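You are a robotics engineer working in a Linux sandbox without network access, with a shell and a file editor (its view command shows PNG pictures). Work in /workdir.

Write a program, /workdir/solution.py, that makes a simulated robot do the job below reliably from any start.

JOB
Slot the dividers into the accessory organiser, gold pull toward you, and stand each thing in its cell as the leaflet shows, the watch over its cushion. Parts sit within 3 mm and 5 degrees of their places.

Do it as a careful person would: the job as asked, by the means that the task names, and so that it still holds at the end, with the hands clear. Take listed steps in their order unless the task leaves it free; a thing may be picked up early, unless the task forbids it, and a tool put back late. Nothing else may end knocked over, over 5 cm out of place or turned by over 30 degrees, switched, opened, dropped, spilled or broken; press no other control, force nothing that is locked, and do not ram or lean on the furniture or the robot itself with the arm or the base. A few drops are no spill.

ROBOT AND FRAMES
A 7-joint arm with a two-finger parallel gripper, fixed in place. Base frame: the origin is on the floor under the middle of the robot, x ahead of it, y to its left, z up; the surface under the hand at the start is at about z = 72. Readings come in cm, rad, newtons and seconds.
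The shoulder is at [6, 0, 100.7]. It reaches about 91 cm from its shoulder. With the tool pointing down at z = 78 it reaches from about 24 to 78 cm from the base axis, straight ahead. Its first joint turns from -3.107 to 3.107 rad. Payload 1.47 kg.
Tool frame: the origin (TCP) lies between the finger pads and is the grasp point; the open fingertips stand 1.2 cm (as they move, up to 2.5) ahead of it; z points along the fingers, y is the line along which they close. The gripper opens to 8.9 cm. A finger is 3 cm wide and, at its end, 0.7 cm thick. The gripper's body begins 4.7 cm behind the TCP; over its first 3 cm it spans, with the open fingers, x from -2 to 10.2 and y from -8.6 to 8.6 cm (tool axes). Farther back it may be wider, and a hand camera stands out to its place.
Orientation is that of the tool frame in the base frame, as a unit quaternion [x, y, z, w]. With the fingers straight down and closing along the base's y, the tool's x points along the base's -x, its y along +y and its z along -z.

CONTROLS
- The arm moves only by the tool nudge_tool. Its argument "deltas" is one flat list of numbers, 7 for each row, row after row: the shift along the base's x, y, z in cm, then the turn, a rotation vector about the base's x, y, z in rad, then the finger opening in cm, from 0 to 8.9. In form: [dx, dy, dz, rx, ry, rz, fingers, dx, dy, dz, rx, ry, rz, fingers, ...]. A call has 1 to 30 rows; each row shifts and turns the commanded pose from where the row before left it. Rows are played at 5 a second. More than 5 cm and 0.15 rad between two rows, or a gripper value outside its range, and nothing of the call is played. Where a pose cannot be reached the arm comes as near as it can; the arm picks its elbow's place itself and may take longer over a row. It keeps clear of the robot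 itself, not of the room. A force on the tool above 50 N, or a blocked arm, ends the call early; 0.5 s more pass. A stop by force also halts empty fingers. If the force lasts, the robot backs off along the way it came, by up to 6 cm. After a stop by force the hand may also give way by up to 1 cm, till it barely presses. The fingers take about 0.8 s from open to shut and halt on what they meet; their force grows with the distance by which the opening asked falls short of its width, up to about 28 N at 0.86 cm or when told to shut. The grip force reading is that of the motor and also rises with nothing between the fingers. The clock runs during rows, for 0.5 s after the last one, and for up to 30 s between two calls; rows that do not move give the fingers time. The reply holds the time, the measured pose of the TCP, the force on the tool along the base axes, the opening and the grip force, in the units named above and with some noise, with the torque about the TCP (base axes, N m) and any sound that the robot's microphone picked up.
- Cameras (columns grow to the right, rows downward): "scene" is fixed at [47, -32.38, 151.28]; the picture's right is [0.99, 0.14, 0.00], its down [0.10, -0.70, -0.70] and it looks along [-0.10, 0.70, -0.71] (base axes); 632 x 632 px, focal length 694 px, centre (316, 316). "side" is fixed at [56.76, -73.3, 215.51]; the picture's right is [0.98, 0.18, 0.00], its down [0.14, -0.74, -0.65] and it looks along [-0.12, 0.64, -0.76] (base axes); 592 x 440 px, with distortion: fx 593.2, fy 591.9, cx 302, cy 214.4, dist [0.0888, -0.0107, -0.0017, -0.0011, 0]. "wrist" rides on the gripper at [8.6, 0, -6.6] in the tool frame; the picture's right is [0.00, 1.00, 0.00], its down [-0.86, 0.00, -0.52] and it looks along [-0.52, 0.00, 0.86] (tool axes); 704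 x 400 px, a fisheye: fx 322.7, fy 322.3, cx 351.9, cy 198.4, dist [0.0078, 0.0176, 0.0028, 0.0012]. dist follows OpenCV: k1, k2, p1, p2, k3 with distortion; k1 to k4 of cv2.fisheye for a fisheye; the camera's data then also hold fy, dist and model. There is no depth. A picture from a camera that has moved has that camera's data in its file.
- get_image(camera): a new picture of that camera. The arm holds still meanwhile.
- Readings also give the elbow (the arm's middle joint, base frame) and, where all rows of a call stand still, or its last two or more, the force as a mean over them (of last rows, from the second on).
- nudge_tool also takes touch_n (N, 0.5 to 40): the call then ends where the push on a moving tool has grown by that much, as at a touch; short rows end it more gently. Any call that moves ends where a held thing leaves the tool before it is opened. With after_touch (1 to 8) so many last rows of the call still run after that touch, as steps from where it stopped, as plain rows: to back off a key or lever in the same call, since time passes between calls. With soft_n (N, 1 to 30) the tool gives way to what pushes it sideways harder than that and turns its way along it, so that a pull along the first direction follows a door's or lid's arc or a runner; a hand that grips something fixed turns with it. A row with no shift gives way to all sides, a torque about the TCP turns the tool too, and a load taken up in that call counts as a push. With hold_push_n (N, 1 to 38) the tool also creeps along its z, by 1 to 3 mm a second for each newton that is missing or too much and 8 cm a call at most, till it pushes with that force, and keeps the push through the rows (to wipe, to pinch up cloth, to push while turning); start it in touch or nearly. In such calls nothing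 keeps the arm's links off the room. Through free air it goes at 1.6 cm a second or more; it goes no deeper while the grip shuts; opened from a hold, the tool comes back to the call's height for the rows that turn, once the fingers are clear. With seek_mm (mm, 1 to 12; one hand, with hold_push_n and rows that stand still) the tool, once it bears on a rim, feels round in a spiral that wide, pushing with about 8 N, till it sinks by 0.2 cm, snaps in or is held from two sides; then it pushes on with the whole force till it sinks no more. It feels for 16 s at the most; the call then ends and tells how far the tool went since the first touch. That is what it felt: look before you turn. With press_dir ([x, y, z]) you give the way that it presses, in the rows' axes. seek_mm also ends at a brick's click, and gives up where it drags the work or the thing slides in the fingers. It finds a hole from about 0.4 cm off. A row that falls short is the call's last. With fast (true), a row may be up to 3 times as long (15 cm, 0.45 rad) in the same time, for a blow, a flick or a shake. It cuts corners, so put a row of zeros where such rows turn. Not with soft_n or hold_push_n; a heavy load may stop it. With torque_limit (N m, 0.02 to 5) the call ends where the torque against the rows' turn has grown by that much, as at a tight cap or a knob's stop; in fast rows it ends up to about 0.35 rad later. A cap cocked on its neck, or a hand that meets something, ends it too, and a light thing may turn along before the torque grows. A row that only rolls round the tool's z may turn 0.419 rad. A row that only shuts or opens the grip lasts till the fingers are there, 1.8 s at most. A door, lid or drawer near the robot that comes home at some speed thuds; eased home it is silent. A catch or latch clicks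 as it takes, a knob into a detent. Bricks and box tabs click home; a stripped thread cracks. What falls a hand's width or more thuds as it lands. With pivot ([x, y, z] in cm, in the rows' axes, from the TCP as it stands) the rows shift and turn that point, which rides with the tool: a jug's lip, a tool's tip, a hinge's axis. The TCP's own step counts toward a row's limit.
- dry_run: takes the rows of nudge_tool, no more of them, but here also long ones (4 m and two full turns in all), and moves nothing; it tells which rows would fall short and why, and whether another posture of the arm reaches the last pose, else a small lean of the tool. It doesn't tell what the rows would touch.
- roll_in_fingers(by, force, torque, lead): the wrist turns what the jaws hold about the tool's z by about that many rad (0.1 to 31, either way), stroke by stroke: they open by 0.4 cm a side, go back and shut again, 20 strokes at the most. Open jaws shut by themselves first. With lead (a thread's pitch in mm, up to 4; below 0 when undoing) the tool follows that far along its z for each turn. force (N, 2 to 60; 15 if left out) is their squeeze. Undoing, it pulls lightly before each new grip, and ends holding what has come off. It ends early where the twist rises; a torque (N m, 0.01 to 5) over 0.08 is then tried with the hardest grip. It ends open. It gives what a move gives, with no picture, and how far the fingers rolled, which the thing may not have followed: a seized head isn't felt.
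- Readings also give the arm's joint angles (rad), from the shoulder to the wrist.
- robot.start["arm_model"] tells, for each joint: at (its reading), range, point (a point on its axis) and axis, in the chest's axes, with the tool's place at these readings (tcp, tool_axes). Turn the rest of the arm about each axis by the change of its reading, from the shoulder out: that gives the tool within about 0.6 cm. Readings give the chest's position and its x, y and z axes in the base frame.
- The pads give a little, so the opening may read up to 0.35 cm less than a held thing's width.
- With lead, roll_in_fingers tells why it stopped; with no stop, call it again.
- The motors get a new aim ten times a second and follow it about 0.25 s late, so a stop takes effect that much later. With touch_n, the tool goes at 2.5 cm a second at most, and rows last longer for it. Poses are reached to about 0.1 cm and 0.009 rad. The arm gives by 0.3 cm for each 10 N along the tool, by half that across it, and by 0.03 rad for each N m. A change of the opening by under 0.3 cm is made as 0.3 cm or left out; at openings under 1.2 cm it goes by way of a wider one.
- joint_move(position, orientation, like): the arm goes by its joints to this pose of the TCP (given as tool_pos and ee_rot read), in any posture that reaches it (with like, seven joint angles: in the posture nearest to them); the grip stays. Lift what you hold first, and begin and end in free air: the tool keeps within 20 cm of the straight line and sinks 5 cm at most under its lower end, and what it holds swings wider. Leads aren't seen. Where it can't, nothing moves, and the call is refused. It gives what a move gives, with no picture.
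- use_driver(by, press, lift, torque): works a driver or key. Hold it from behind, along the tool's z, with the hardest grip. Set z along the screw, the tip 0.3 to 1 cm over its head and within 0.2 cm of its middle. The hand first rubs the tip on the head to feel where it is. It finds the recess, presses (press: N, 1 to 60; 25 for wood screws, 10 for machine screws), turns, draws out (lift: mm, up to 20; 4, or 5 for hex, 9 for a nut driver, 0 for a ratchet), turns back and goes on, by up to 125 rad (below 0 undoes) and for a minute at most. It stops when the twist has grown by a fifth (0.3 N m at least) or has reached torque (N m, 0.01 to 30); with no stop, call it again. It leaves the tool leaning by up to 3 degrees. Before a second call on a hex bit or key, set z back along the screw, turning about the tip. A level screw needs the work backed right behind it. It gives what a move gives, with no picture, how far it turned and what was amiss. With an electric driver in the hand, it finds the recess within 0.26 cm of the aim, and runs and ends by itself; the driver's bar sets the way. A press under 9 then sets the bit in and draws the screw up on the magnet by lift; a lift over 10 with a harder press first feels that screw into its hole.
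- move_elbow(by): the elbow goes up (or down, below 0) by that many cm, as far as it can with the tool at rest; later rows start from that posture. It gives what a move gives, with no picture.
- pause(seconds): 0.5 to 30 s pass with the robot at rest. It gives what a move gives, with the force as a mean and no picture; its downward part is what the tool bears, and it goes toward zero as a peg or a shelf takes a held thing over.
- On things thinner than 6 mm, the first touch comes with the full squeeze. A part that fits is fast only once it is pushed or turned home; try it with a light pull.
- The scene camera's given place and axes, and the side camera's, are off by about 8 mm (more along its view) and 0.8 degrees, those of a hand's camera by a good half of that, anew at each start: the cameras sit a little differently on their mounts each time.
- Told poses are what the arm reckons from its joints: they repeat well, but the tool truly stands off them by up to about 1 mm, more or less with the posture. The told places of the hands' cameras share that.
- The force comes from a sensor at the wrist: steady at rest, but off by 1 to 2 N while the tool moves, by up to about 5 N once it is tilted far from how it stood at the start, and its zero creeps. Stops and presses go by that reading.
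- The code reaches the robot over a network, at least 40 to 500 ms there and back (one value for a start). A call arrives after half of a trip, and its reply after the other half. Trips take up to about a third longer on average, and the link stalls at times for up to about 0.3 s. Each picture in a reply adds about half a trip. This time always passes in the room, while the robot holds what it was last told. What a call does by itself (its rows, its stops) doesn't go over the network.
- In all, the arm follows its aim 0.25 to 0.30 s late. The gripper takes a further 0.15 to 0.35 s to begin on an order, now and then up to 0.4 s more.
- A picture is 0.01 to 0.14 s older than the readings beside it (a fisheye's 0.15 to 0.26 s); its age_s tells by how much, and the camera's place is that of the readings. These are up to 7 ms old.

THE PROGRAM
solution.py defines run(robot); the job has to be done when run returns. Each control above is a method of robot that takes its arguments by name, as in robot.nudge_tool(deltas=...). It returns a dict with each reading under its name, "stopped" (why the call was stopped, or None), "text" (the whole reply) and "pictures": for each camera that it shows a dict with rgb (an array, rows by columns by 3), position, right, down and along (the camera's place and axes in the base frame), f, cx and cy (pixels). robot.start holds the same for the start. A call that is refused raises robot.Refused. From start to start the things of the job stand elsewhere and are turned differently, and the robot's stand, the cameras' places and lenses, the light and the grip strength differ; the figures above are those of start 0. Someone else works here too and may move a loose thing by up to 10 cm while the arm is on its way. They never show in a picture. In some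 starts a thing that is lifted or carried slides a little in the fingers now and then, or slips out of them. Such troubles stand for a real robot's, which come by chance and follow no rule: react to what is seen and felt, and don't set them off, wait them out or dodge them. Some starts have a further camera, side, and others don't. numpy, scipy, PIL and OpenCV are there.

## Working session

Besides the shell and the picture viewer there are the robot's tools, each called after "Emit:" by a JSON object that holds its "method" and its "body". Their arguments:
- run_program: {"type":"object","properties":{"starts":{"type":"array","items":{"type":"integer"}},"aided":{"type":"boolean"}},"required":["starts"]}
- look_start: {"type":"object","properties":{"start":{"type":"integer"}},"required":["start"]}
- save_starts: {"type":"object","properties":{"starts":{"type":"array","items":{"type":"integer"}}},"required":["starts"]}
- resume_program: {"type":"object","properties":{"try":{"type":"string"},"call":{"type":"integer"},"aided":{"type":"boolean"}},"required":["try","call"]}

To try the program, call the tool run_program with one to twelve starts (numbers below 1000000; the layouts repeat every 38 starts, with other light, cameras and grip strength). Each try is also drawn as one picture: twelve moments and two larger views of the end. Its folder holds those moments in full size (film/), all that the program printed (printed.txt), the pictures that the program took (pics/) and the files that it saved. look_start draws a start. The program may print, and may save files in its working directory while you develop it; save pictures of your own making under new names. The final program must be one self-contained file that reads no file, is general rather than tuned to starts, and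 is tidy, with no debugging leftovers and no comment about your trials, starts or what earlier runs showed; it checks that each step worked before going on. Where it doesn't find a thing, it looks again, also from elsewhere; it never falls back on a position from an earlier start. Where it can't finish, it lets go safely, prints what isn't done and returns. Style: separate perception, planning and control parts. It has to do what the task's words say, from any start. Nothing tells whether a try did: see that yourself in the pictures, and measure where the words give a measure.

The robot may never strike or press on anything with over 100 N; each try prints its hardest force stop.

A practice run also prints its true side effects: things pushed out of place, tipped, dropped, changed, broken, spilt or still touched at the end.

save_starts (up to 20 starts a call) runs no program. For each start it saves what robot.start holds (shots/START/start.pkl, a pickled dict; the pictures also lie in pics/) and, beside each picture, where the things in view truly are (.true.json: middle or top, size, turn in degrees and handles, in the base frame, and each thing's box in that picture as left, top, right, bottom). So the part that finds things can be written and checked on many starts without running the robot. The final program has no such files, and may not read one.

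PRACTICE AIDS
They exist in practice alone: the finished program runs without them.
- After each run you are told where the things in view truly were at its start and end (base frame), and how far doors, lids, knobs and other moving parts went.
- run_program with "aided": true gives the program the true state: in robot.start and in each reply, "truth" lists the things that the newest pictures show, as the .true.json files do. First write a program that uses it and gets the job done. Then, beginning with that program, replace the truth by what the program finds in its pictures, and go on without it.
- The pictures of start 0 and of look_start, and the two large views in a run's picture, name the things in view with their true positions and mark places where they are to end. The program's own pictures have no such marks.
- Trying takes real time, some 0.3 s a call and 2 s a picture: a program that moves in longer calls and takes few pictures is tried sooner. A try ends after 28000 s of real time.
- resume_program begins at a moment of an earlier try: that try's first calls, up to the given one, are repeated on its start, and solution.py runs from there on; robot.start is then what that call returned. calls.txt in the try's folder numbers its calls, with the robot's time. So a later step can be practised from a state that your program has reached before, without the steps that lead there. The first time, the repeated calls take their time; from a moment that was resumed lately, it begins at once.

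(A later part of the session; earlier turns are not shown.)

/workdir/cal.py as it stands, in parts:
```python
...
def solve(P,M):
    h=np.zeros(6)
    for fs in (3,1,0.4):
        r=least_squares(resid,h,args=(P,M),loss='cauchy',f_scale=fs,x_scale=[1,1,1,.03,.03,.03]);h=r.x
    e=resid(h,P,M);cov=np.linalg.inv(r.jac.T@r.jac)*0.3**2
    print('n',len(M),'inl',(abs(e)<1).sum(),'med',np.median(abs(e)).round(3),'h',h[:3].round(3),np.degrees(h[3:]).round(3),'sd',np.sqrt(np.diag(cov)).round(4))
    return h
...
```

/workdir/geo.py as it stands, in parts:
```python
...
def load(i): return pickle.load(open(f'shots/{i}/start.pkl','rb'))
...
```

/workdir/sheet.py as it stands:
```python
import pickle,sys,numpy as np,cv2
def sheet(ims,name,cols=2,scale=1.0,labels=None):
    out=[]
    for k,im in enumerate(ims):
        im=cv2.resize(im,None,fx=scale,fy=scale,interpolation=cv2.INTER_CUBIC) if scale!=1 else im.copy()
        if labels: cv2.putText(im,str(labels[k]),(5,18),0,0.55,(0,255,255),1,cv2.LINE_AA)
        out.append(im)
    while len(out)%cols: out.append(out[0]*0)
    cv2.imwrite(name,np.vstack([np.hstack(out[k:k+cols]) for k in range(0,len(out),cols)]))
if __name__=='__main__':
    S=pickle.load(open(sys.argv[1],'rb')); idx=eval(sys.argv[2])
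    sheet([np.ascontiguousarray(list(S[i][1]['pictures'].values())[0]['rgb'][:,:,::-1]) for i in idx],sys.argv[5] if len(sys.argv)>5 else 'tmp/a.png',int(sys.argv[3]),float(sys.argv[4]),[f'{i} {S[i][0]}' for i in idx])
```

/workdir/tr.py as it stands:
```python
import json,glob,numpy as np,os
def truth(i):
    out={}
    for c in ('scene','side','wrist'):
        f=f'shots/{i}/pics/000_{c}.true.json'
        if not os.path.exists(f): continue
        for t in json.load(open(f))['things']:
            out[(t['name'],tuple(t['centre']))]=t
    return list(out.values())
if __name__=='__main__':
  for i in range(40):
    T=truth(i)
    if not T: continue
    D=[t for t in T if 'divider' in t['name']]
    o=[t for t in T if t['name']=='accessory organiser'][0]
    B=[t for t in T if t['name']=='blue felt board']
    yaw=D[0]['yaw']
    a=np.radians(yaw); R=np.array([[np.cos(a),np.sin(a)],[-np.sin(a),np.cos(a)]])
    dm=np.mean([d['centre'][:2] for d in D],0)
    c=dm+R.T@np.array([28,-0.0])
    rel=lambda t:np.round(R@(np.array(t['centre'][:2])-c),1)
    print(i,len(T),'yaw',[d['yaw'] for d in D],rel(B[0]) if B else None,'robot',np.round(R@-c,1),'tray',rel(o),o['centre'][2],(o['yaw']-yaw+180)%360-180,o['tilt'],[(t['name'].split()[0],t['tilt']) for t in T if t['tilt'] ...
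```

View /workdir/tmp/a.png

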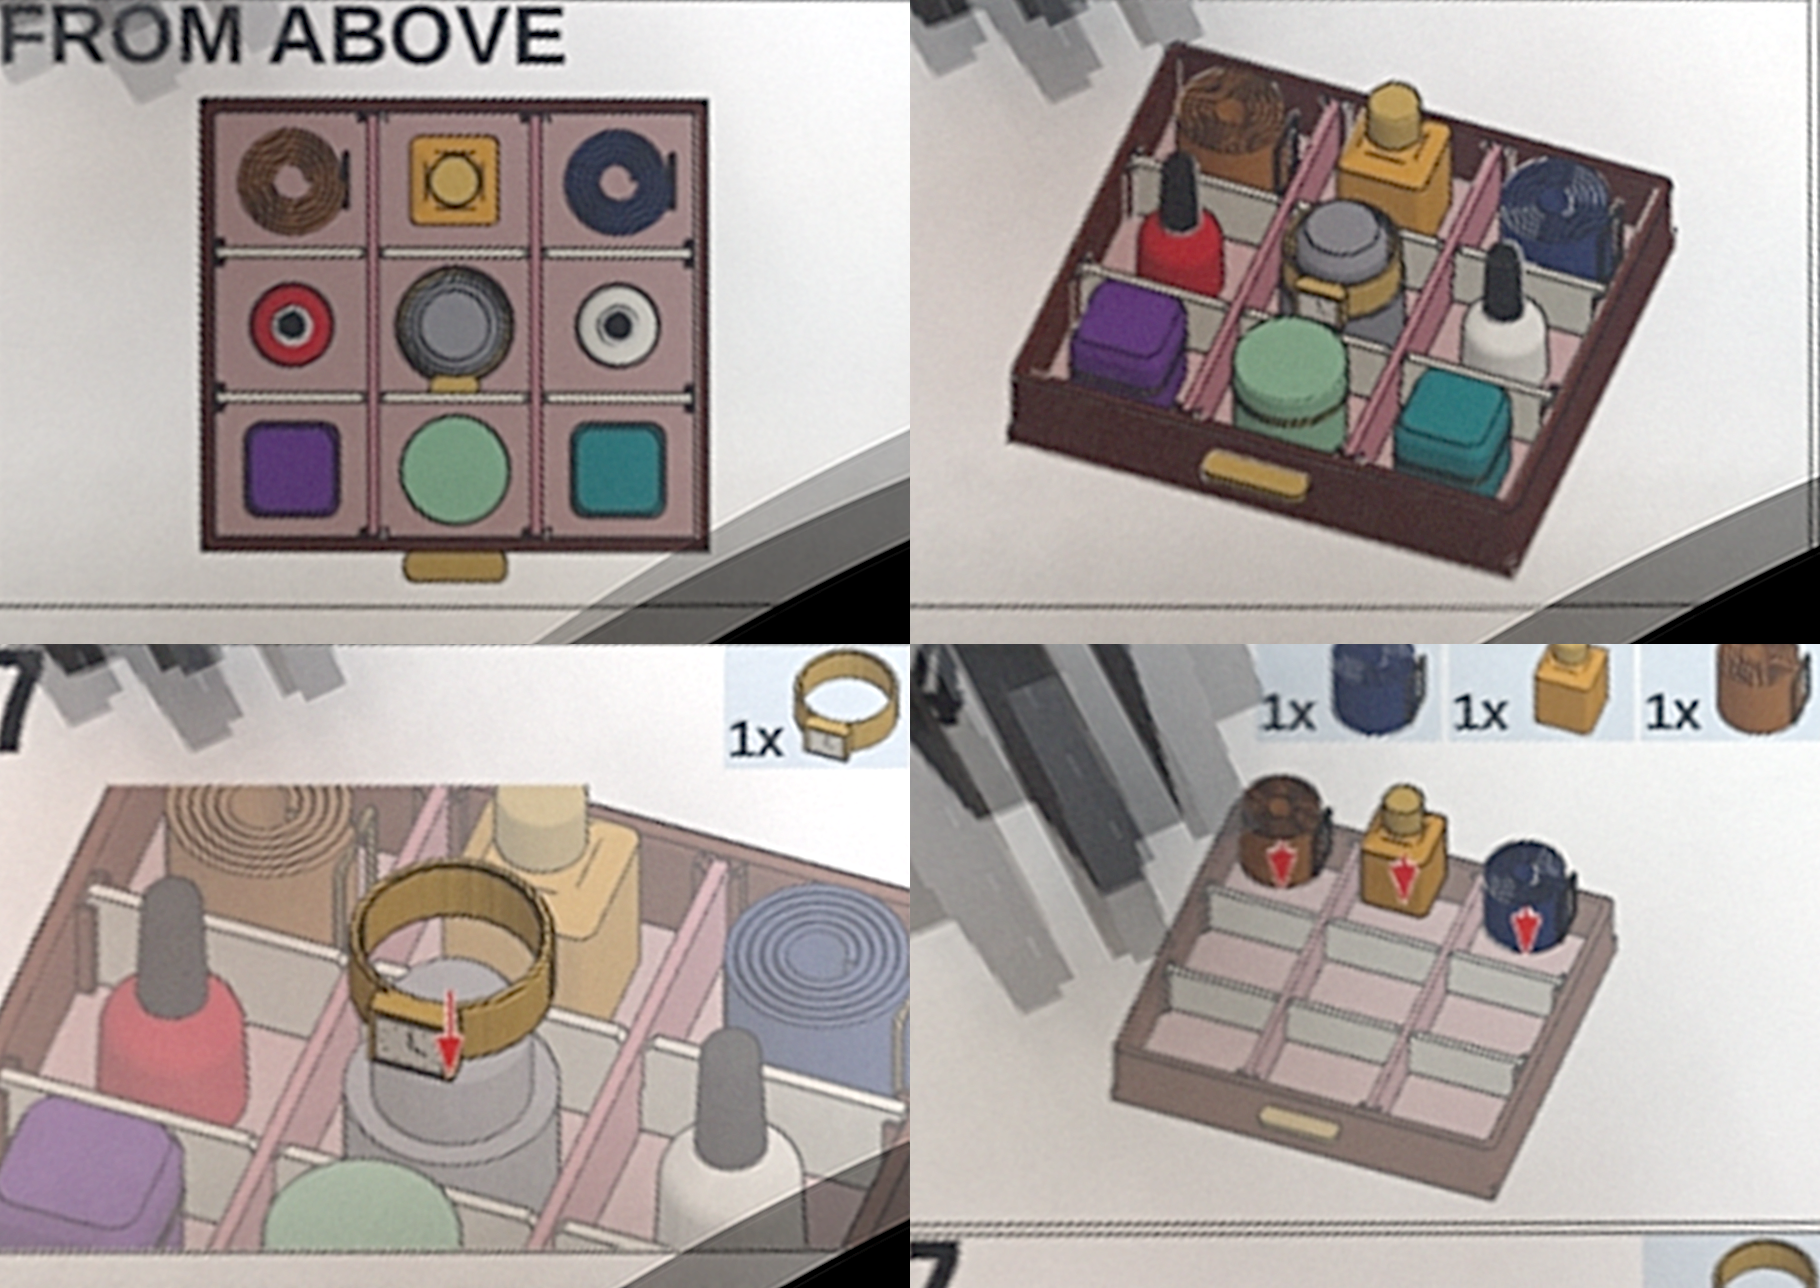

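```bash
cd /workdir; mkdir -p src
cat > src/a_geometry.py <<'E'
"""Assemble the accessory organiser as its leaflet shows.

The file has five parts: geometry, the kit's catalogue, perception, planning and control.
Lengths are in cm and angles in rad. A thing's own frame has its origin in the middle of its
foot and its z axis upright; the organiser's gold pull lies on its own -y side.
"""
import itertools
from dataclasses import dataclass, field

import cv2
import numpy as np
from scipy import ndimage
from scipy.optimize import least_squares
from scipy.spatial import ConvexHull
from scipy.spatial.transform import Rotation

# ======================================================================================
# Geometry
# ======================================================================================

X, Y, Z = np.eye(3)
DEG = np.pi / 180


def unit(v):
    return v / (np.linalg.norm(v, axis=-1, keepdims=True) + 1e-12)


def wrap(angle, period=2 * np.pi):
    return (angle + period / 2) % period - period / 2


def turn(vector):
    """Rotation matrix of a rotation vector."""
    return cv2.Rodrigues(np.asarray(vector, float))[0]


def turn_vector(matrix):
    return Rotation.from_matrix(matrix).as_rotvec()


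def swing(a, b):
    """Shortest rotation vector that takes direction a to direction b."""
    axis = np.cross(a, b)
    sine = np.linalg.norm(axis)
    return axis / (sine + 1e-12) * np.arctan2(sine, np.dot(a, b))


class Pose:
    """A rigid placement: rotation R and position p."""

    def __init__(self, R=None, p=(0, 0, 0)):
        self.R = np.eye(3) if R is None else np.asarray(R, float)
        self.p = np.array(p, float)

    @staticmethod
    def flat(x, y, z=0.0, yaw=0.0):
        return Pose(turn(yaw * Z), (x, y, z))

    def __matmul__(self, other):
        return Pose(self.R @ other.R, self.R @ other.p + self.p)

    def inv(self):
        return Pose(self.R.T, -self.R.T @ self.p)

    def apply(self, points):
        return np.asarray(points, float) @ self.R.T + self.p

    def local(self, points):
        return (np.asarray(points, float) - self.p) @ self.R

    def shifted(self, offset):
        return Pose(self.R, self.p + offset)

    def turned(self, vector, about=None):
        """This pose rotated about a point, by default its own origin."""
        about = self.p if about is None else about
        rotation = turn(vector)
        return Pose(rotation @ self.R, about + rotation @ (self.p - about))

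    def levelled(self, about=None):
        return self.turned(swing(self.R[:, 2], Z), about)

    @property
    def yaw(self):
        upright = turn(swing(self.R[:, 2], Z)) @ self.R
        return np.arctan2(upright[1, 0], upright[0, 0])

    @property
    def tilt(self):
        return np.arccos(np.clip(self.R[2, 2], -1, 1))

    def gap_to(self, other):
        """Distance and angle to another pose."""
        return np.linalg.norm(other.p - self.p), np.linalg.norm(turn_vector(other.R @ self.R.T))


class Solid:
    """A convex body, given by its corner points."""

    def __init__(self, points, material=None):
        hull = ConvexHull(points)
        self.points = np.asarray(points, float)[hull.vertices]
        self.planes = np.unique(hull.equations.round(4), axis=0).astype(np.float32)
        self.material = material
        self.centre = (self.points.min(0) + self.points.max(0)) / 2
        self.radius = np.linalg.norm(self.points - self.centre, axis=1).max()

    def distance(self, points):
        """Signed distance to the nearest face plane: negative inside, never too large outside."""
        return (points @ self.planes[:, :3].T + self.planes[:, 3]).max(-1)

    def crossed(self, eye, points, grow=0.0):
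        """Which of the segments from the eye to the points pass through the body."""
        normals = self.planes[:, :3]
        start = normals @ eye.astype(np.float32) + self.planes[:, 3] - np.float32(grow)
        rate = (points - eye).astype(np.float32) @ normals.T
        rate[np.abs(rate) < 1e-6] = 1e-6
        t = -start / rate
        enter = np.where(rate < 0, t, 0).max(1)
        leave = np.where(rate > 0, t, 1).min(1)
        return enter < np.minimum(leave, 1)


def box(xs, ys, zs, material=None):
    return Solid(np.array(list(itertools.product(xs, ys, zs)), float), material)


def circle(radius, z, count=32):
    a = np.arange(count) * 2 * np.pi / count
    return np.stack([radius * np.cos(a), radius * np.sin(a), np.full(count, float(z))], 1)


def rounded_square(half, corner, z, count=5):
    quarter = np.linspace(0, np.pi / 2, count)
    arc = np.stack([half - corner + corner * np.cos(quarter), half - corner + corner * np.sin(quarter),
                    np.full(count, float(z))], 1)
    return np.vstack([arc @ turn(k * np.pi / 2 * Z).T for k in range(4)])


def lathe(profile, material=None):
    """A round body from (radius, height) pairs."""
    return Solid(np.vstack([circle(r, z) for r, z in profile]), material)


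def square_column(profile, material=None):
    """A body with rounded upright edges from (half width, corner radius, height) triples."""
    return Solid(np.vstack([rounded_square(*row) for row in profile]), material)


def resample(path, count, lengths=None):
    """Evenly spaced points on a closed polygon, with their tangents."""
    step = np.roll(path, -1, 0) - path
    lengths = np.linalg.norm(step, axis=1) if lengths is None else lengths
    ends = np.cumsum(lengths)
    at = (np.arange(count) + 0.5) * ends[-1] / count
    k = np.searchsorted(ends, at)
    part = 1 - (ends[k] - at) / lengths[k]
    return path[k] + step[k] * part[:, None], unit(step[k])
E
cat > src/b_kit.py <<'E'


# ======================================================================================
# Catalogue: the kit's parts and where the leaflet puts them
# ======================================================================================

BOARD_HALF = np.array([44.0, 16.5])
BOARD_THICKNESS = 0.9
TRAY_HALF = np.array([10.9, 9.7])
TRAY_WALL, TRAY_HEIGHT, TRAY_FLOOR = 0.6, 4.3, 0.4
CELL = np.array([7.0, 6.2])
DIVIDER_HEIGHT, DIVIDER_THICKNESS = 3.0, 0.4
LEAFLET_HALF_WIDTH, LEAFLET_LENGTH, LEAFLET_LEAN = 20.75, 30.7, 30 * DEG


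@dataclass
class Mark:
    """A closed curve on a surface: a step in shade, or a thin line (ridge)."""
    path: np.ndarray
    ridge: bool = False
    weight: float = 1.0


@dataclass
class Hold:
    """A way to grip: the stretch of the axis that the pads may bear on, and its width."""
    low: float
    high: float
    width: float
    sides: int = 0  # closing directions in a full turn; 0 for a round part


@dataclass
class Kind:
    name: str
    solids: list
    marks: list = field(default_factory=list)
    symmetry: int = 1  # turns about its axis that look alike; 0 for a round thing
    holds: list = field(default_factory=list)
    place: tuple = (0, 0, 0)  # in the organiser's frame

    def __post_init__(self):
        self.points = np.vstack([s.points for s in self.solids])
        self.height = self.points[:, 2].max()
        self.middle = np.array([0, 0, self.height / 2])
        self.reach = np.linalg.norm(self.points - self.middle, axis=1).max()


def cell(column, row, z=0.0):
    return column * CELL[0], row * CELL[1], TRAY_FLOOR + z


def belt(name, material, place, d=(2.33, 0.78, 2.45, 1.15, 0.4, 3.6)):
    buckle = np.array([[d[2], -d[3], d[4]], [d[2], d[3], d[4]], [d[2], d[3], d[5]], [d[2], -d[3], d[5]]])
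    return Kind(name, [lathe([(d[0], 0), (d[0], 4)], material)],
                [Mark(circle(d[0], 4)), Mark(circle(d[1], 4)), Mark(buckle, True)],
                1, [Hold(0.5, 4.0, 4.8)], place)


def varnish(name, material, place, d=(1.6, 0.3, 3.2, 1.5, 3.7, 0.9, 4.1, 0.8, 0.7)):
    return Kind(name, [lathe([(d[0], 0), (1.8, d[1]), (1.8, d[2]), (d[3], d[4]), (d[5], d[6])], material),
                       lathe([(d[7], d[6]), (d[8], 7.2)], 'black')],
                [], 0, [Hold(4.3, 7.2, 1.5), Hold(0.3, 3.2, 3.6)], place)


def scent(name, place, d=(0.4, 4.6, 1.0, 5.2, 1.0)):
    return Kind(name, [square_column([(1.9, d[0], 0), (1.9, d[0], d[1]), (d[2], d[0], d[3])], 'amber'),
                       lathe([(d[4], d[3]), (d[4], 7.2)], 'gold')],
                [Mark(circle(d[4], 7.2))], 4, [Hold(0.3, 4.6, 3.8, 4), Hold(5.4, 7.2, 2.0)], place)


def cushion(name, place, d=(3.2, 2.0, 5.2, 1.55)):
    return Kind(name, [lathe([(2.55, 0), (2.55, d[0])], 'grey'),
                       lathe([(d[1], d[0]), (d[1], d[2]), (d[3], 6)], 'grey')],
                [Mark(circle(2.55, d[0])), Mark(circle(d[3], 6))], 0,
                [Hold(3.3, 5.2, 4.0), Hold(0.3, 3.2, 5.1)], place)


def ring_case(name, material, place, d=(0.7, 1.9, 0.3, 3.8, 1.7, 2.4)):
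    return Kind(name, [square_column([(d[1], d[0], 0), (2, d[0], d[2]), (2, d[0], d[3]), (d[4], d[0], 4.6)], material)],
                [Mark(rounded_square(2.02, d[0], d[5]), True)], 4, [Hold(0.3, 3.9, 4.0, 4)], place)


def balm_pot(name, place, d=(2.25, 3.0, 4.4, 2.2)):
    return Kind(name, [lathe([(d[0], 0), (2.35, d[1]), (2.35, d[2]), (d[3], 4.6)], 'green')],
                [Mark(circle(2.36, d[1]), True)], 0, [Hold(0.3, 4.5, 4.7)], place)


def watch(name, place, d=(2.45, 2.25, 1.0, 2.95, 2.4)):
    return Kind(name, [lathe([(d[0], 0), (d[0], 1.8)], 'gold'),
                       box((-d[2], d[2]), (-d[3], -d[4]), (0, 1.8), 'gold')],
                [Mark(circle((d[0] + d[1]) / 2, 1.8), True)], 1, [Hold(0.2, 1.8, 4.9)], place)


def divider(name, material, half, notch_at, notches_up):
    y = (-DIVIDER_THICKNESS / 2, DIVIDER_THICKNESS / 2)
    low, high = (0, DIVIDER_HEIGHT / 2), (DIVIDER_HEIGHT / 2, DIVIDER_HEIGHT)
    whole, cut = (low, high) if notches_up else (high, low)
    near, far = notch_at - 0.27, notch_at + 0.27
    return Kind(name, [box((-half, half), y, whole, material)]
                + [box(x, y, cut, material) for x in ((-half, -far), (-near, near), (far, half))],
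                [], 2, [Hold(0.3, DIVIDER_HEIGHT, DIVIDER_THICKNESS, 2)])


def organiser(d=(10.9, 9.7, 10.3, 9.1, TRAY_HEIGHT, TRAY_FLOOR)):
    corners = np.array([(-1, -1), (1, -1), (1, 1), (-1, 1), (-1, -1)])
    walls = [Solid([(*(c * half), z) for c in corners[k:k + 2]
                    for half, z in ((d[0:2], 0), (d[0:2], d[4]), (d[2:4], d[5]), (d[2:4], d[4]))], 'mahogany')
             for k in range(4)]
    return Kind('organiser', walls)


TRAY = organiser()
LONG_DIVIDER = divider('long divider', 'ivory', 10.2, CELL[0] / 2, True)
SHORT_DIVIDER = divider('short divider', 'rose', 9.0, CELL[1] / 2, False)
THINGS = [belt('tan belt', 'tan', cell(-1, 1)), scent('scent bottle', cell(0, 1)), belt('navy belt', 'navy', cell(1, 1)),
          varnish('red varnish', 'red', cell(-1, 0)), cushion('watch cushion', cell(0, 0)),
          varnish('white varnish', 'white', cell(1, 0)),
          ring_case('purple ring case', 'purple', cell(-1, -1)), balm_pot('balm pot', cell(0, -1)),
          ring_case('teal ring case', 'teal', cell(1, -1)), watch('watch', cell(0, 0, 3.2))]
E
cat > src/c_view.py <<'E'


# ======================================================================================
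# Perception
# ======================================================================================

# The hand camera's nominal place in the tool frame (columns: right, down, along).
CAMERA_MOUNT = Pose(turn(-0.5445 * Y) @ np.stack([Y, -X, Z], 1), (8.6, 0, -6.6))


def fingertip_lead(opening):
    """How far the fingertips stand ahead of the TCP; the fingers swing on links."""
    return 1.2 + np.sqrt(5.5 ** 2 - (opening / 2 - 0.85) ** 2) - np.sqrt(5.5 ** 2 - 3.6 ** 2)


def finger_solids(opening):
    """The pads, fingers and links of the hand, in the tool frame."""
    tip, solids = fingertip_lead(opening), []
    for side in (-1, 1):
        def y(offset):
            return side * (opening / 2 + offset)
        solids += [box((-1.5, 1.5), (y(0), y(0.7)), (tip - 4, tip)),
                   box((-1.5, 1.5), (y(0), y(1.5)), (tip - 5.5, tip - 1.2)),
                   Solid([(x, *yz) for x in (-2, 2) for yz in
                          ((y(0.3), tip - 3.6), (y(2.1), tip - 3.6), (y(4.2), -4.7), (y(4.2), -8), (0, -8))])]
    return solids


class View:
    """One picture with its camera."""

    def __init__(self, picture, opening=None, mount_error=np.zeros(6)):
        self.rgb = picture['rgb']
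        self.focal = np.array([picture['f'], picture.get('fy', picture['f'])])
        self.centre = np.array([picture['cx'], picture['cy']])
        self.fisheye = picture.get('model') == 'fisheye'
        self.dist = np.array(picture.get('dist', np.zeros(5)), float)
        axes = np.stack([picture['right'], picture['down'], picture['along']], 1)
        self.told = Pose(Rotation.from_matrix(axes).as_matrix(), picture['position'])
        self.tool = self.told @ CAMERA_MOUNT.inv()
        self.opening = opening
        self.balance = np.zeros(3, np.float32)
        self.remount(mount_error)

    def remount(self, error):
        self.camera = self.told @ Pose(turn(error[3:]), error[:3])
        self.eye = self.camera.p
        self._valid = None
        self._cache = {}

    def project(self, points):
        q = self.camera.local(points)
        r = np.hypot(q[..., 0], q[..., 1]) + 1e-9
        k = self.dist
        if self.fisheye:
            t = np.arctan2(r, q[..., 2])
            s = t * t
            scale = t * (1 + s * (k[0] + s * (k[1] + s * (k[2] + s * k[3])))) / r
        else:
            depth = np.maximum(q[..., 2], 1e-3)
            s = np.minimum((r / depth) ** 2, 1.0)
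            scale = (1 + s * (k[0] + s * k[1])) / depth
        return q[..., :2] * scale[..., None] * self.focal + self.centre

    def directions(self, pixels):
        """Unit rays of a fisheye's pixels, in the camera's frame."""
        xy = (pixels - self.centre) / self.focal
        r = np.linalg.norm(xy, axis=1) + 1e-9
        t, k = r.copy(), self.dist
        for _ in range(12):
            s = t * t
            t = r / (1 + s * (k[0] + s * (k[1] + s * (k[2] + s * k[3]))))
        return np.column_stack([xy * (np.sin(t) / r)[:, None], np.cos(t)])

    @property
    def valid(self):
        """Mask of the pixels that show the room rather than the hand or the lens's rim."""
        if self._valid is None:
            mask = np.zeros(self.rgb.shape[:2], np.uint8)
            mask[2:-2, 2:-2] = 1
            if self.fisheye:
                mask &= cv2.circle(np.zeros_like(mask), self.centre.astype(int), 340, 1, -1)
            if self.opening is not None:
                for solid in finger_solids(self.opening):
                    pixels = self.project(self.tool.apply(solid.points))
                    outline = cv2.convexHull(pixels.round().astype(np.int32))
                    cv2.fillConvexPoly(mask, outline, 0)
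                    cv2.polylines(mask, [outline], True, 0, 9)
            self._valid = mask
        return self._valid

    @staticmethod
    def sample(image, pixels, border=cv2.BORDER_REPLICATE):
        grid = pixels.astype(np.float32).reshape(-1, pixels.shape[-2] if pixels.ndim > 2 else 1, 2)
        values = cv2.remap(image, grid, None, cv2.INTER_LINEAR, borderMode=border)
        return values.reshape(pixels.shape[:-1] + image.shape[2:])

    def sees(self, pixels):
        return self.sample(self.valid, pixels, cv2.BORDER_CONSTANT) > 0

    def colours(self, blur=0.7):
        """Brightness and two colour ratios on a log scale, so that shade shifts only the first."""
        if blur not in self._cache:
            log = np.log(cv2.GaussianBlur(self.rgb.astype(np.float32), (0, 0), blur) + 12)
            self._cache[blur] = log @ np.array([[1 / 3, 1, 0], [1 / 3, -1, -1], [1 / 3, 0, 1]], np.float32)
        return self._cache[blur]


def match_features(views):
    """Ray pairs of the same spots in different hand pictures: (view i, view j, ray i, ray j)."""
    sift = cv2.SIFT_create(2000, contrastThreshold=0.012, enable_precise_upscale=True)
    features = []
    for view in views:
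        grey = np.sqrt(cv2.cvtColor(view.rgb, cv2.COLOR_RGB2GRAY) * 255.0).astype(np.uint8)
        keys, text = sift.detectAndCompute(grey, cv2.erode(view.valid, np.ones((15, 15), np.uint8)))
        features.append((view.directions(np.array([k.pt for k in keys])), unit(np.sqrt(text))))
    pairs = []
    for i, j in itertools.combinations(range(len(views)), 2):
        if np.linalg.norm(views[i].eye - views[j].eye) < 3:
            continue
        likeness = features[i][1] @ features[j][1].T
        best = likeness.argmax(1)
        second, first = np.partition(likeness, -2, axis=1)[:, -2:].T
        good = (likeness.argmax(0)[best] == np.arange(len(best))) & (1 - first < 0.64 * (1 - second))
        pairs.append(np.column_stack([np.tile([i, j], (good.sum(), 1)), features[i][0][good], features[j][0][best[good]]]))
    return np.vstack(pairs)


def intersect_rays(views, pairs, error):
    """For each ray pair under a mount error: its miss in pixels, its crossing and the lesser range."""
    cameras = [v.told @ Pose(turn(error[3:]), error[:3]) for v in views]
    R, p = np.array([c.R for c in cameras]), np.array([c.p for c in cameras])
    i, j = pairs[:, 0].astype(int), pairs[:, 1].astype(int)
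    a, b = np.einsum('nij,nj->ni', R[i], pairs[:, 2:5]), np.einsum('nij,nj->ni', R[j], pairs[:, 5:8])
    base = p[j] - p[i]
    lever = np.sqrt((np.cross(base, a) ** 2).sum(1) + (np.cross(base, b) ** 2).sum(1))
    miss = (np.cross(a, b) * base).sum(1) / lever * views[0].focal[0]
    cosine, along_a, along_b = (a * b).sum(1), (a * base).sum(1), (b * base).sum(1)
    range_a = (along_a - cosine * along_b) / (1 - cosine ** 2 + 1e-9)
    range_b = (cosine * along_a - along_b) / (1 - cosine ** 2 + 1e-9)
    return miss, p[i] + a * range_a[:, None], np.minimum(range_a, range_b)


def calibrate_mount(views):
    """How the hand camera sits on its mount, and the cloud of spots that this was found from."""
    pairs, error = match_features(views), np.zeros(6)
    spread = np.array([0.5, 0.5, 0.6, 0.01, 0.01, 0.01])
    miss, _, distance = intersect_rays(views, pairs, error)
    pairs = pairs[(np.abs(miss) < 15) & (distance > 8)]
    for scale in (3.0, 1.0, 0.4):
        error = least_squares(lambda e: np.r_[intersect_rays(views, pairs, e)[0], 0.2 * e / spread], error,
                              loss='cauchy', f_scale=scale, x_scale=spread).x
    miss, cloud, _ = intersect_rays(views, pairs, error)
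    return error, cloud[np.abs(miss) < 0.7]
E
cat > src/d_fit.py <<'E'


@dataclass
class Body:
    """A kind of part at a pose."""
    kind: Kind
    pose: Pose
    score: float = 0.0

    @property
    def middle(self):
        return self.pose.apply(self.kind.middle)

    def hides(self, eye, points, grow=0.1):
        hidden = np.zeros(len(points), bool)
        sight = unit(points - eye)
        offset = self.middle - eye
        near = np.linalg.norm(np.cross(sight, offset), axis=1) < self.kind.reach + grow
        if near.any():
            local_eye, local = self.pose.local(eye), self.pose.local(points[near])
            hidden[near] = np.any([s.crossed(local_eye, local, grow) for s in self.kind.solids], 0)
        return hidden


def outline(kind, eye, spacing):
    """The visible edges of a kind from an eye in its own frame.

    Gives points, tangents, each point's solid (-1 on a mark), whether it is a ridge, and a weight.
    The tangents of a solid's edge run so that tangent x line of sight points out of it.
    """
    rows = []
    for index, solid in enumerate(kind.solids):
        sight = unit(solid.points - eye)
        ahead = unit(unit(sight).mean(0))
        right = unit(np.cross(X if abs(ahead[0]) < 0.7 else Y, ahead))
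        flat = sight @ np.stack([right, np.cross(ahead, right)], 1) / np.maximum(sight @ ahead, 0.05)[:, None]
        ring = cv2.convexHull(flat.astype(np.float32), returnPoints=False).ravel()
        lengths = np.linalg.norm(np.roll(sight[ring], -1, 0) - sight[ring], axis=1) + 1e-9
        points, tangents = resample(solid.points[ring], int(np.clip(lengths.sum() / spacing, 12, 160)), lengths)
        keep = np.ones(len(points), bool)
        beside = points + 0.06 * unit(np.cross(tangents, points - eye))
        beyond = eye + 3 * (beside - eye)
        for other in kind.solids:
            if other is not solid:
                keep &= ~(other.crossed(eye, beyond) if other.material == solid.material
                          else other.crossed(eye, beside))
        rows.append(np.column_stack([points, tangents, np.tile([index, 0, 1], (len(points), 1))])[keep])
    for mark in kind.marks:
        length = np.linalg.norm(np.roll(mark.path, -1, 0) - mark.path, axis=1).sum()
        count = int(np.clip(length / np.linalg.norm(mark.path[0] - eye) / spacing, 8, 120))
        points, tangents = resample(mark.path, count)
        front = points + 0.3 * unit(eye - points)
        keep = ~np.any([s.crossed(eye, front, -0.02) for s in kind.solids], 0)
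        if not mark.ridge:
            across = 0.12 * unit(np.cross(tangents, points - eye))
            for side in (-1, 1):
                keep &= np.any([s.crossed(eye, eye + 3 * (points + side * across - eye)) for s in kind.solids], 0)
        rows.append(np.column_stack([points, tangents, np.tile([-1, mark.ridge, mark.weight], (count, 1))])[keep])
    table = np.vstack(rows)
    return table[:, :3], table[:, 3:6], table[:, 6].astype(int), table[:, 7] > 0, table[:, 8]


class EdgeScan:
    """How well the pictures support each edge point of a body, at a row of sideways offsets."""

    CONTRAST = np.array([1.0, 1.6, 1.6], np.float32)

    def __init__(self, body, views, blockers, step, span, spacing):
        self.step, self.span = step, span
        scans = [s for s in (self._scan(body, v, blockers, spacing) for v in views) if s is not None]
        self.count = sum(len(s[0]) for s in scans)
        if scans:
            self.support, self.sharp, self.motion, self.weight = (np.concatenate(c) for c in zip(*scans))

    def _scan(self, body, view, blockers, spacing):
        pose, kind = body.pose, body.kind
        points, tangents, solid, ridge, weight = outline(kind, pose.local(view.eye), spacing / view.focal[0])
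        points, tangents = pose.apply(points), tangents @ pose.R.T
        pixels = view.project(points)
        keep = view.sees(pixels)
        for blocker in blockers:
            if keep.any():
                keep[keep] = ~blocker.hides(view.eye, points[keep] + 0.35 * unit(view.eye - points[keep]))
        if keep.sum() < 3:
            return None
        points, tangents, solid, ridge, weight, pixels = (a[keep] for a in (points, tangents, solid, ridge, weight, pixels))
        slope = (view.project(points[:, None] + 0.01 * np.eye(3)) - pixels[:, None]) / 0.01
        along = unit(np.einsum('ni,nij->nj', tangents, slope))
        normal = np.stack([along[:, 1], -along[:, 0]], 1)
        push = np.einsum('nij,nj->ni', slope, normal)
        motion = np.hstack([push, np.cross(points - body.middle, push)]) / self.step

        offsets = np.arange(-self.span - 3, self.span + 4) * self.step
        line = pixels[:, None] + offsets[:, None] * normal[:, None]
        image = view.colours(max(0.7, 0.5 * self.step))
        colour = sum(view.sample(image, line + k * along[:, None]) for k in (-1.3, 0, 1.3)) / 3

        def at(values, shift):
            return values[:, 3 + shift:values.shape[1] - 3 + shift]
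        shade = colour * self.CONTRAST
        jump = np.linalg.norm(at(shade, 1) - at(shade, -1), axis=2)
        inner, outer = at(shade, 0) - at(shade, -2), at(shade, 0) - at(shade, 2)
        streak = np.sqrt(np.maximum((inner * outer).sum(2), 0))
        sharp = np.where(ridge[:, None], streak, jump)
        around = ndimage.uniform_filter1d(sharp, 7, axis=1)
        support = np.clip(sharp - 0.5 * around, 0, None)
        support = support / (support + 0.06)
        for index in np.unique(solid[solid >= 0]):
            rows = solid == index
            like = material_share(kind.solids[index].material, colour[rows] - view.balance)
            if like is not None:
                inside, outside = (at(like, -2) + at(like, -3)) / 2, (at(like, 2) + at(like, 3)) / 2
                support[rows] = support[rows] * (0.25 + 0.75 * inside) * (1 - 0.4 * outside) + 0.35 * (inside - outside)
        return support, sharp, motion, weight

    def score(self, moves):
        """Mean support after each of several small moves (shift, turn about the middle)."""
        index = np.clip(np.rint(moves @ self.motion.T).astype(int) + self.span, 0, 2 * self.span)
        return self.support[np.arange(self.count), index] @ self.weight / self.weight.sum()

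    def search(self, freedom, random):
        """The best supported move, by narrowing random search. Columns of freedom are its spreads."""
        mean, spread = np.zeros(freedom.shape[1]), np.eye(freedom.shape[1])
        for count in (700, 300, 200, 150):
            tries = mean + random.standard_normal((count, len(mean))) @ spread
            tries[0] = mean
            elite = tries[np.argsort(0.004 * (tries ** 2).sum(1) - self.score(tries @ freedom.T))[:count // 25 + 2]]
            mean = (elite.mean(0) + elite[0]) / 2
            spread = np.linalg.cholesky(np.cov(elite.T) + 0.03 * spread.T @ spread).T
        return freedom @ elite[0]

    def polish(self, freedom):
        """The move that puts the edge points on the nearest crests, by robust least squares."""
        rows, motion = np.arange(self.count), self.motion @ freedom
        crest = (self.sharp >= np.roll(self.sharp, 1, 1)) & (self.sharp >= np.roll(self.sharp, -1, 1))
        crest[:, [0, -1]] = False
        nearness = np.exp(-0.5 * (np.arange(-self.span, self.span + 1) / 2.0) ** 2)
        merit = np.maximum(self.support, 0) * crest * nearness
        k = np.clip(merit.argmax(1), 1, 2 * self.span - 1)
        before, peak, after = (self.sharp[rows, k + d] for d in (-1, 0, 1))
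        offset = k - self.span + np.clip(0.5 * (after - before) / (2 * peak - before - after + 1e-6), -0.5, 0.5)
        trust = self.weight * np.maximum(self.support[rows, k], 0) ** 2 * crest[rows, k]
        move = np.zeros(freedom.shape[1])
        for scale in (1.5, 1.0, 0.7, 0.6):
            w = trust / (1 + ((offset - motion @ move) / scale) ** 2)
            move = np.linalg.solve(motion.T @ (motion * w[:, None]) + np.eye(len(move)), motion.T @ (w * offset))
        return freedom @ move


def freedom_of(body, shift, lift, tilt, spin):
    """Spreads of a body's pose: level shift, height, tilt and turn about its own axis."""
    R = body.pose.R
    spin = spin if body.kind.symmetry else 0
    columns = [np.r_[s * a, 0, 0, 0] for s, a in ((shift, X), (shift, Y), (lift, Z)) if s]
    columns += [np.r_[0, 0, 0, s * a] for s, a in zip((tilt, tilt, spin), R.T) if s]
    return np.stack(columns, 1)


def fit_body(body, views, freedom, blockers=(), searches=(2.0, 1.0), polishes=3, spacing=5.0):
    """Move a body till its edges lie on those in the pictures; its score tells how well they do."""
    random = np.random.default_rng(0)
    body = Body(body.kind, body.pose)

    def moved(move):
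        return Body(body.kind, body.pose.turned(move[3:], body.middle).shifted(move[:3]))
    for k, step in enumerate(searches):
        scan = EdgeScan(body, views, blockers, step, 14, 1.5 * spacing)
        if scan.count < 12:
            return body
        body = moved(scan.search(freedom * 0.5 ** k, random))
    for k in range(polishes + 1):
        scan = EdgeScan(body, views, blockers, 1.0, 4, spacing)
        if scan.count < 12:
            return body
        if k < polishes:
            body = moved(scan.polish(freedom))
    body.score = float(scan.score(np.zeros((1, 6)))[0])
    return body


def material_share(material, colours):
    return None
E
cat > build.py <<'E'
import glob,sys
def text(extra=(),skip=()):
    s=''.join(open(f).read() for f in sorted(glob.glob('/workdir/src/*.py')) if not any(k in f for k in skip))
    return s+''.join('\n\n'+open(f).read() for f in extra)
if __name__=='__main__':
    open('/workdir/solution.py','w').write(text(sys.argv[1:]))
E
cat > dev.py <<'E'
import build,pickle,sys,time,types
open('/workdir/tmp/sol.py','w').write(build.text());sys.path.insert(0,'/workdir/tmp')
import sol
from sol import *
from sheet import sheet
np.set_printoptions(precision=2,suppress=True,linewidth=200)
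NAMES={'coiled tan belt':0,'amber scent bottle':1,'coiled navy belt':2,'red nail varnish':3,'watch cushion':4,'white nail varnish':5,'purple ring case':6,'green balm pot':7,'teal ring case':8,'gold bangle watch':9}
def kind_of(t):
    n=t['name']
    return THINGS[NAMES[n]] if n in NAMES else {'accessory organiser':TRAY,'long divider':LONG_DIVIDER,'short divider':SHORT_DIVIDER}.get(n)
def true_body(t,kind=None):
    k=kind or kind_of(t);R=turn(t['yaw']*DEG*Z)
    off={'organiser':-0.65,'watch':-0.25}.get(k.name,0)
    return Body(k,Pose(R,np.array(t['centre'])-R@(k.middle+off*Y)))
def overlay(view,bodies,r=None,size=310,at=None,gamma=0.7):
    im=(255*(view.rgb[:,:,::-1]/255.)**gamma).astype('u1')
    if r:
        c=view.project(bodies[0].middle if at is None else at);s=size/(2*r);o=c-r
        im=cv2.warpAffine(im,np.array([[s,0,-o[0]*s],[0,s,-o[1]*s]]),(size,size),flags=cv2.INTER_CUBIC)
    else:
        s=size;o=np.zeros(2);im=cv2.warpAffine(im,np.array([[s,0,0],[0,s,0.]]),(int(im.shape[1]*s),int(im.shape[0]*s)),flags=cv2.INTER_CUBIC)
    for b in bodies:
        p,_,so,_,_=outline(b.kind,b.pose.local(view.eye),4/322)
        uv=view.project(b.pose.apply(p))
        for q,k,ok in zip(uv,so,view.sees(uv)):
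            if ok: cv2.circle(im,((q-o)*s*16).astype(int),14,(0,255,0) if k>=0 else (255,255,0),-1,cv2.LINE_AA,4)
    return im
E
cat > t1.py <<'E'
from dev import *
from tr import truth
S=pickle.load(open('runs/007_start14/shots.pkl','rb'))
V=[View(r['pictures']['wrist'],r['width']) for _,r in S]
print(V[0].tool.p,S[0][1]['tool_pos'],V[0].tool.R,Rotation.from_quat(S[0][1]['ee_rot']).as_matrix())
print(np.mean([Pose(Rotation.from_quat(r['ee_rot']).as_matrix(),r['tool_pos']).local(v.told.p) for v,(_,r) in zip(V,S)],0).round(3).tolist(),np.mean([turn_vector(Rotation.from_quat(r['ee_rot']).as_matrix().T@v.tool.R) for v,(_,r) in zip(V,S)],0).round(4).tolist())
t=time.time();h,cloud=calibrate_mount(V[:9]);print(h[:3],h[3:]/DEG,time.time()-t)
for v in V: v.remount(h)
T={t['name']:t for t in truth(14)}
ims=[];lab=[];B={}
for k in range(30,57,3):
    t=T[S[k][0]];b=true_body(t);t0=time.time()
    if t['tilt']>45:
        c=[]
        for a in np.arange(8)*np.pi/4:
            b1=Body(b.kind,b.pose.turned(turn(a*Z)@X*np.pi/2,b.middle));c.append(fit_body(b1,V[k:k+3],freedom_of(b1,.4,.3,.25,.1),searches=(3,2,1)))
        f=max(c,key=lambda x:x.score);print([round(x.score,2) for x in c])
    else: f=fit_body(b,V[k:k+3],freedom_of(b,.3,.3,.2 if t['tilt'] else .03,.1),searches=(3,2,1))
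    print(t['name'],f.middle-b.middle,round(f.pose.tilt/DEG,1),t['tilt'],round(f.pose.yaw/DEG,1),t['yaw'],round(f.score,2),round(time.time()-t0,2));B[k]=f.pose
    for j in range(3): ims.append(overlay(V[k+j],[f],65));lab.append(k+j)
pickle.dump((h,B),open('tmp/B.pkl','wb'))
for k in (13,10,20):
    im=np.ascontiguousarray(V[k].rgb[:,:,::-1]);im=(255*(im/255.)**0.6).astype('u1')
    for s in finger_solids(V[k].opening): cv2.polylines(im,[cv2.convexHull(V[k].project(V[k].tool.apply(s.points)).round().astype('i4'))],True,(0,255,0))
    x=int(352-V[k].opening*20);ims.append(cv2.resize(im[220:400,x-90:x+90],(310,310)));lab.append(k)
sheet(ims,'tmp/a.png',6,1,lab)
E
python3 t1.py
```

```text
[ 28.6   35.66 100.09] [28.63, 35.57, 100.06] [[-0.89 -0.45 -0.  ]
 [-0.45  0.89 -0.  ]
 [ 0.   -0.   -1.  ]] [[-0.89 -0.45  0.  ]
 [-0.45  0.89  0.  ]
 [-0.    0.   -1.  ]]
[8.641, -0.031, -6.658] [-0.0002, 0.0011, -0.0024]
[-0.17 -0.21  0.02] [-0.07  0.34 -0.11] 1.1055908203125
coiled tan belt [-0.18  0.03  0.04] 1.7 0 -113.0 -114.0 0.6 0.07
amber scent bottle [-0.1   0.08 -0.03] 0.7 0 16.6 16.0 0.79 0.08
coiled navy belt [-0.15 -0.01  0.08] 0.7 0 -124.8 -127.0 0.52 0.08
red nail varnish [-0.09  0.22 -0.21] 1.6 0 -125.0 -125.0 0.6 0.07
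watch cushion [-0.1   0.07  0.11] 15.2 16 -104.8 -104.0 0.55 0.09
[0.61, 0.61, 0.62, 0.21, 0.29, 0.37, 0.29, 0.29]
white nail varnish [-0.43  0.39  0.13] 93.7 94 -148.9 -107.0 0.62 0.25
purple ring case [ 0.01  0.02 -0.02] 0.5 0 -126.9 -127.0 0.69 0.07
green balm pot [0.   0.09 0.24] 0.2 0 54.0 54.0 0.65 0.07
gold bangle watch [-0.04  0.06 -0.01] 2.5 0 56.8 57.0 0.5 0.08
```

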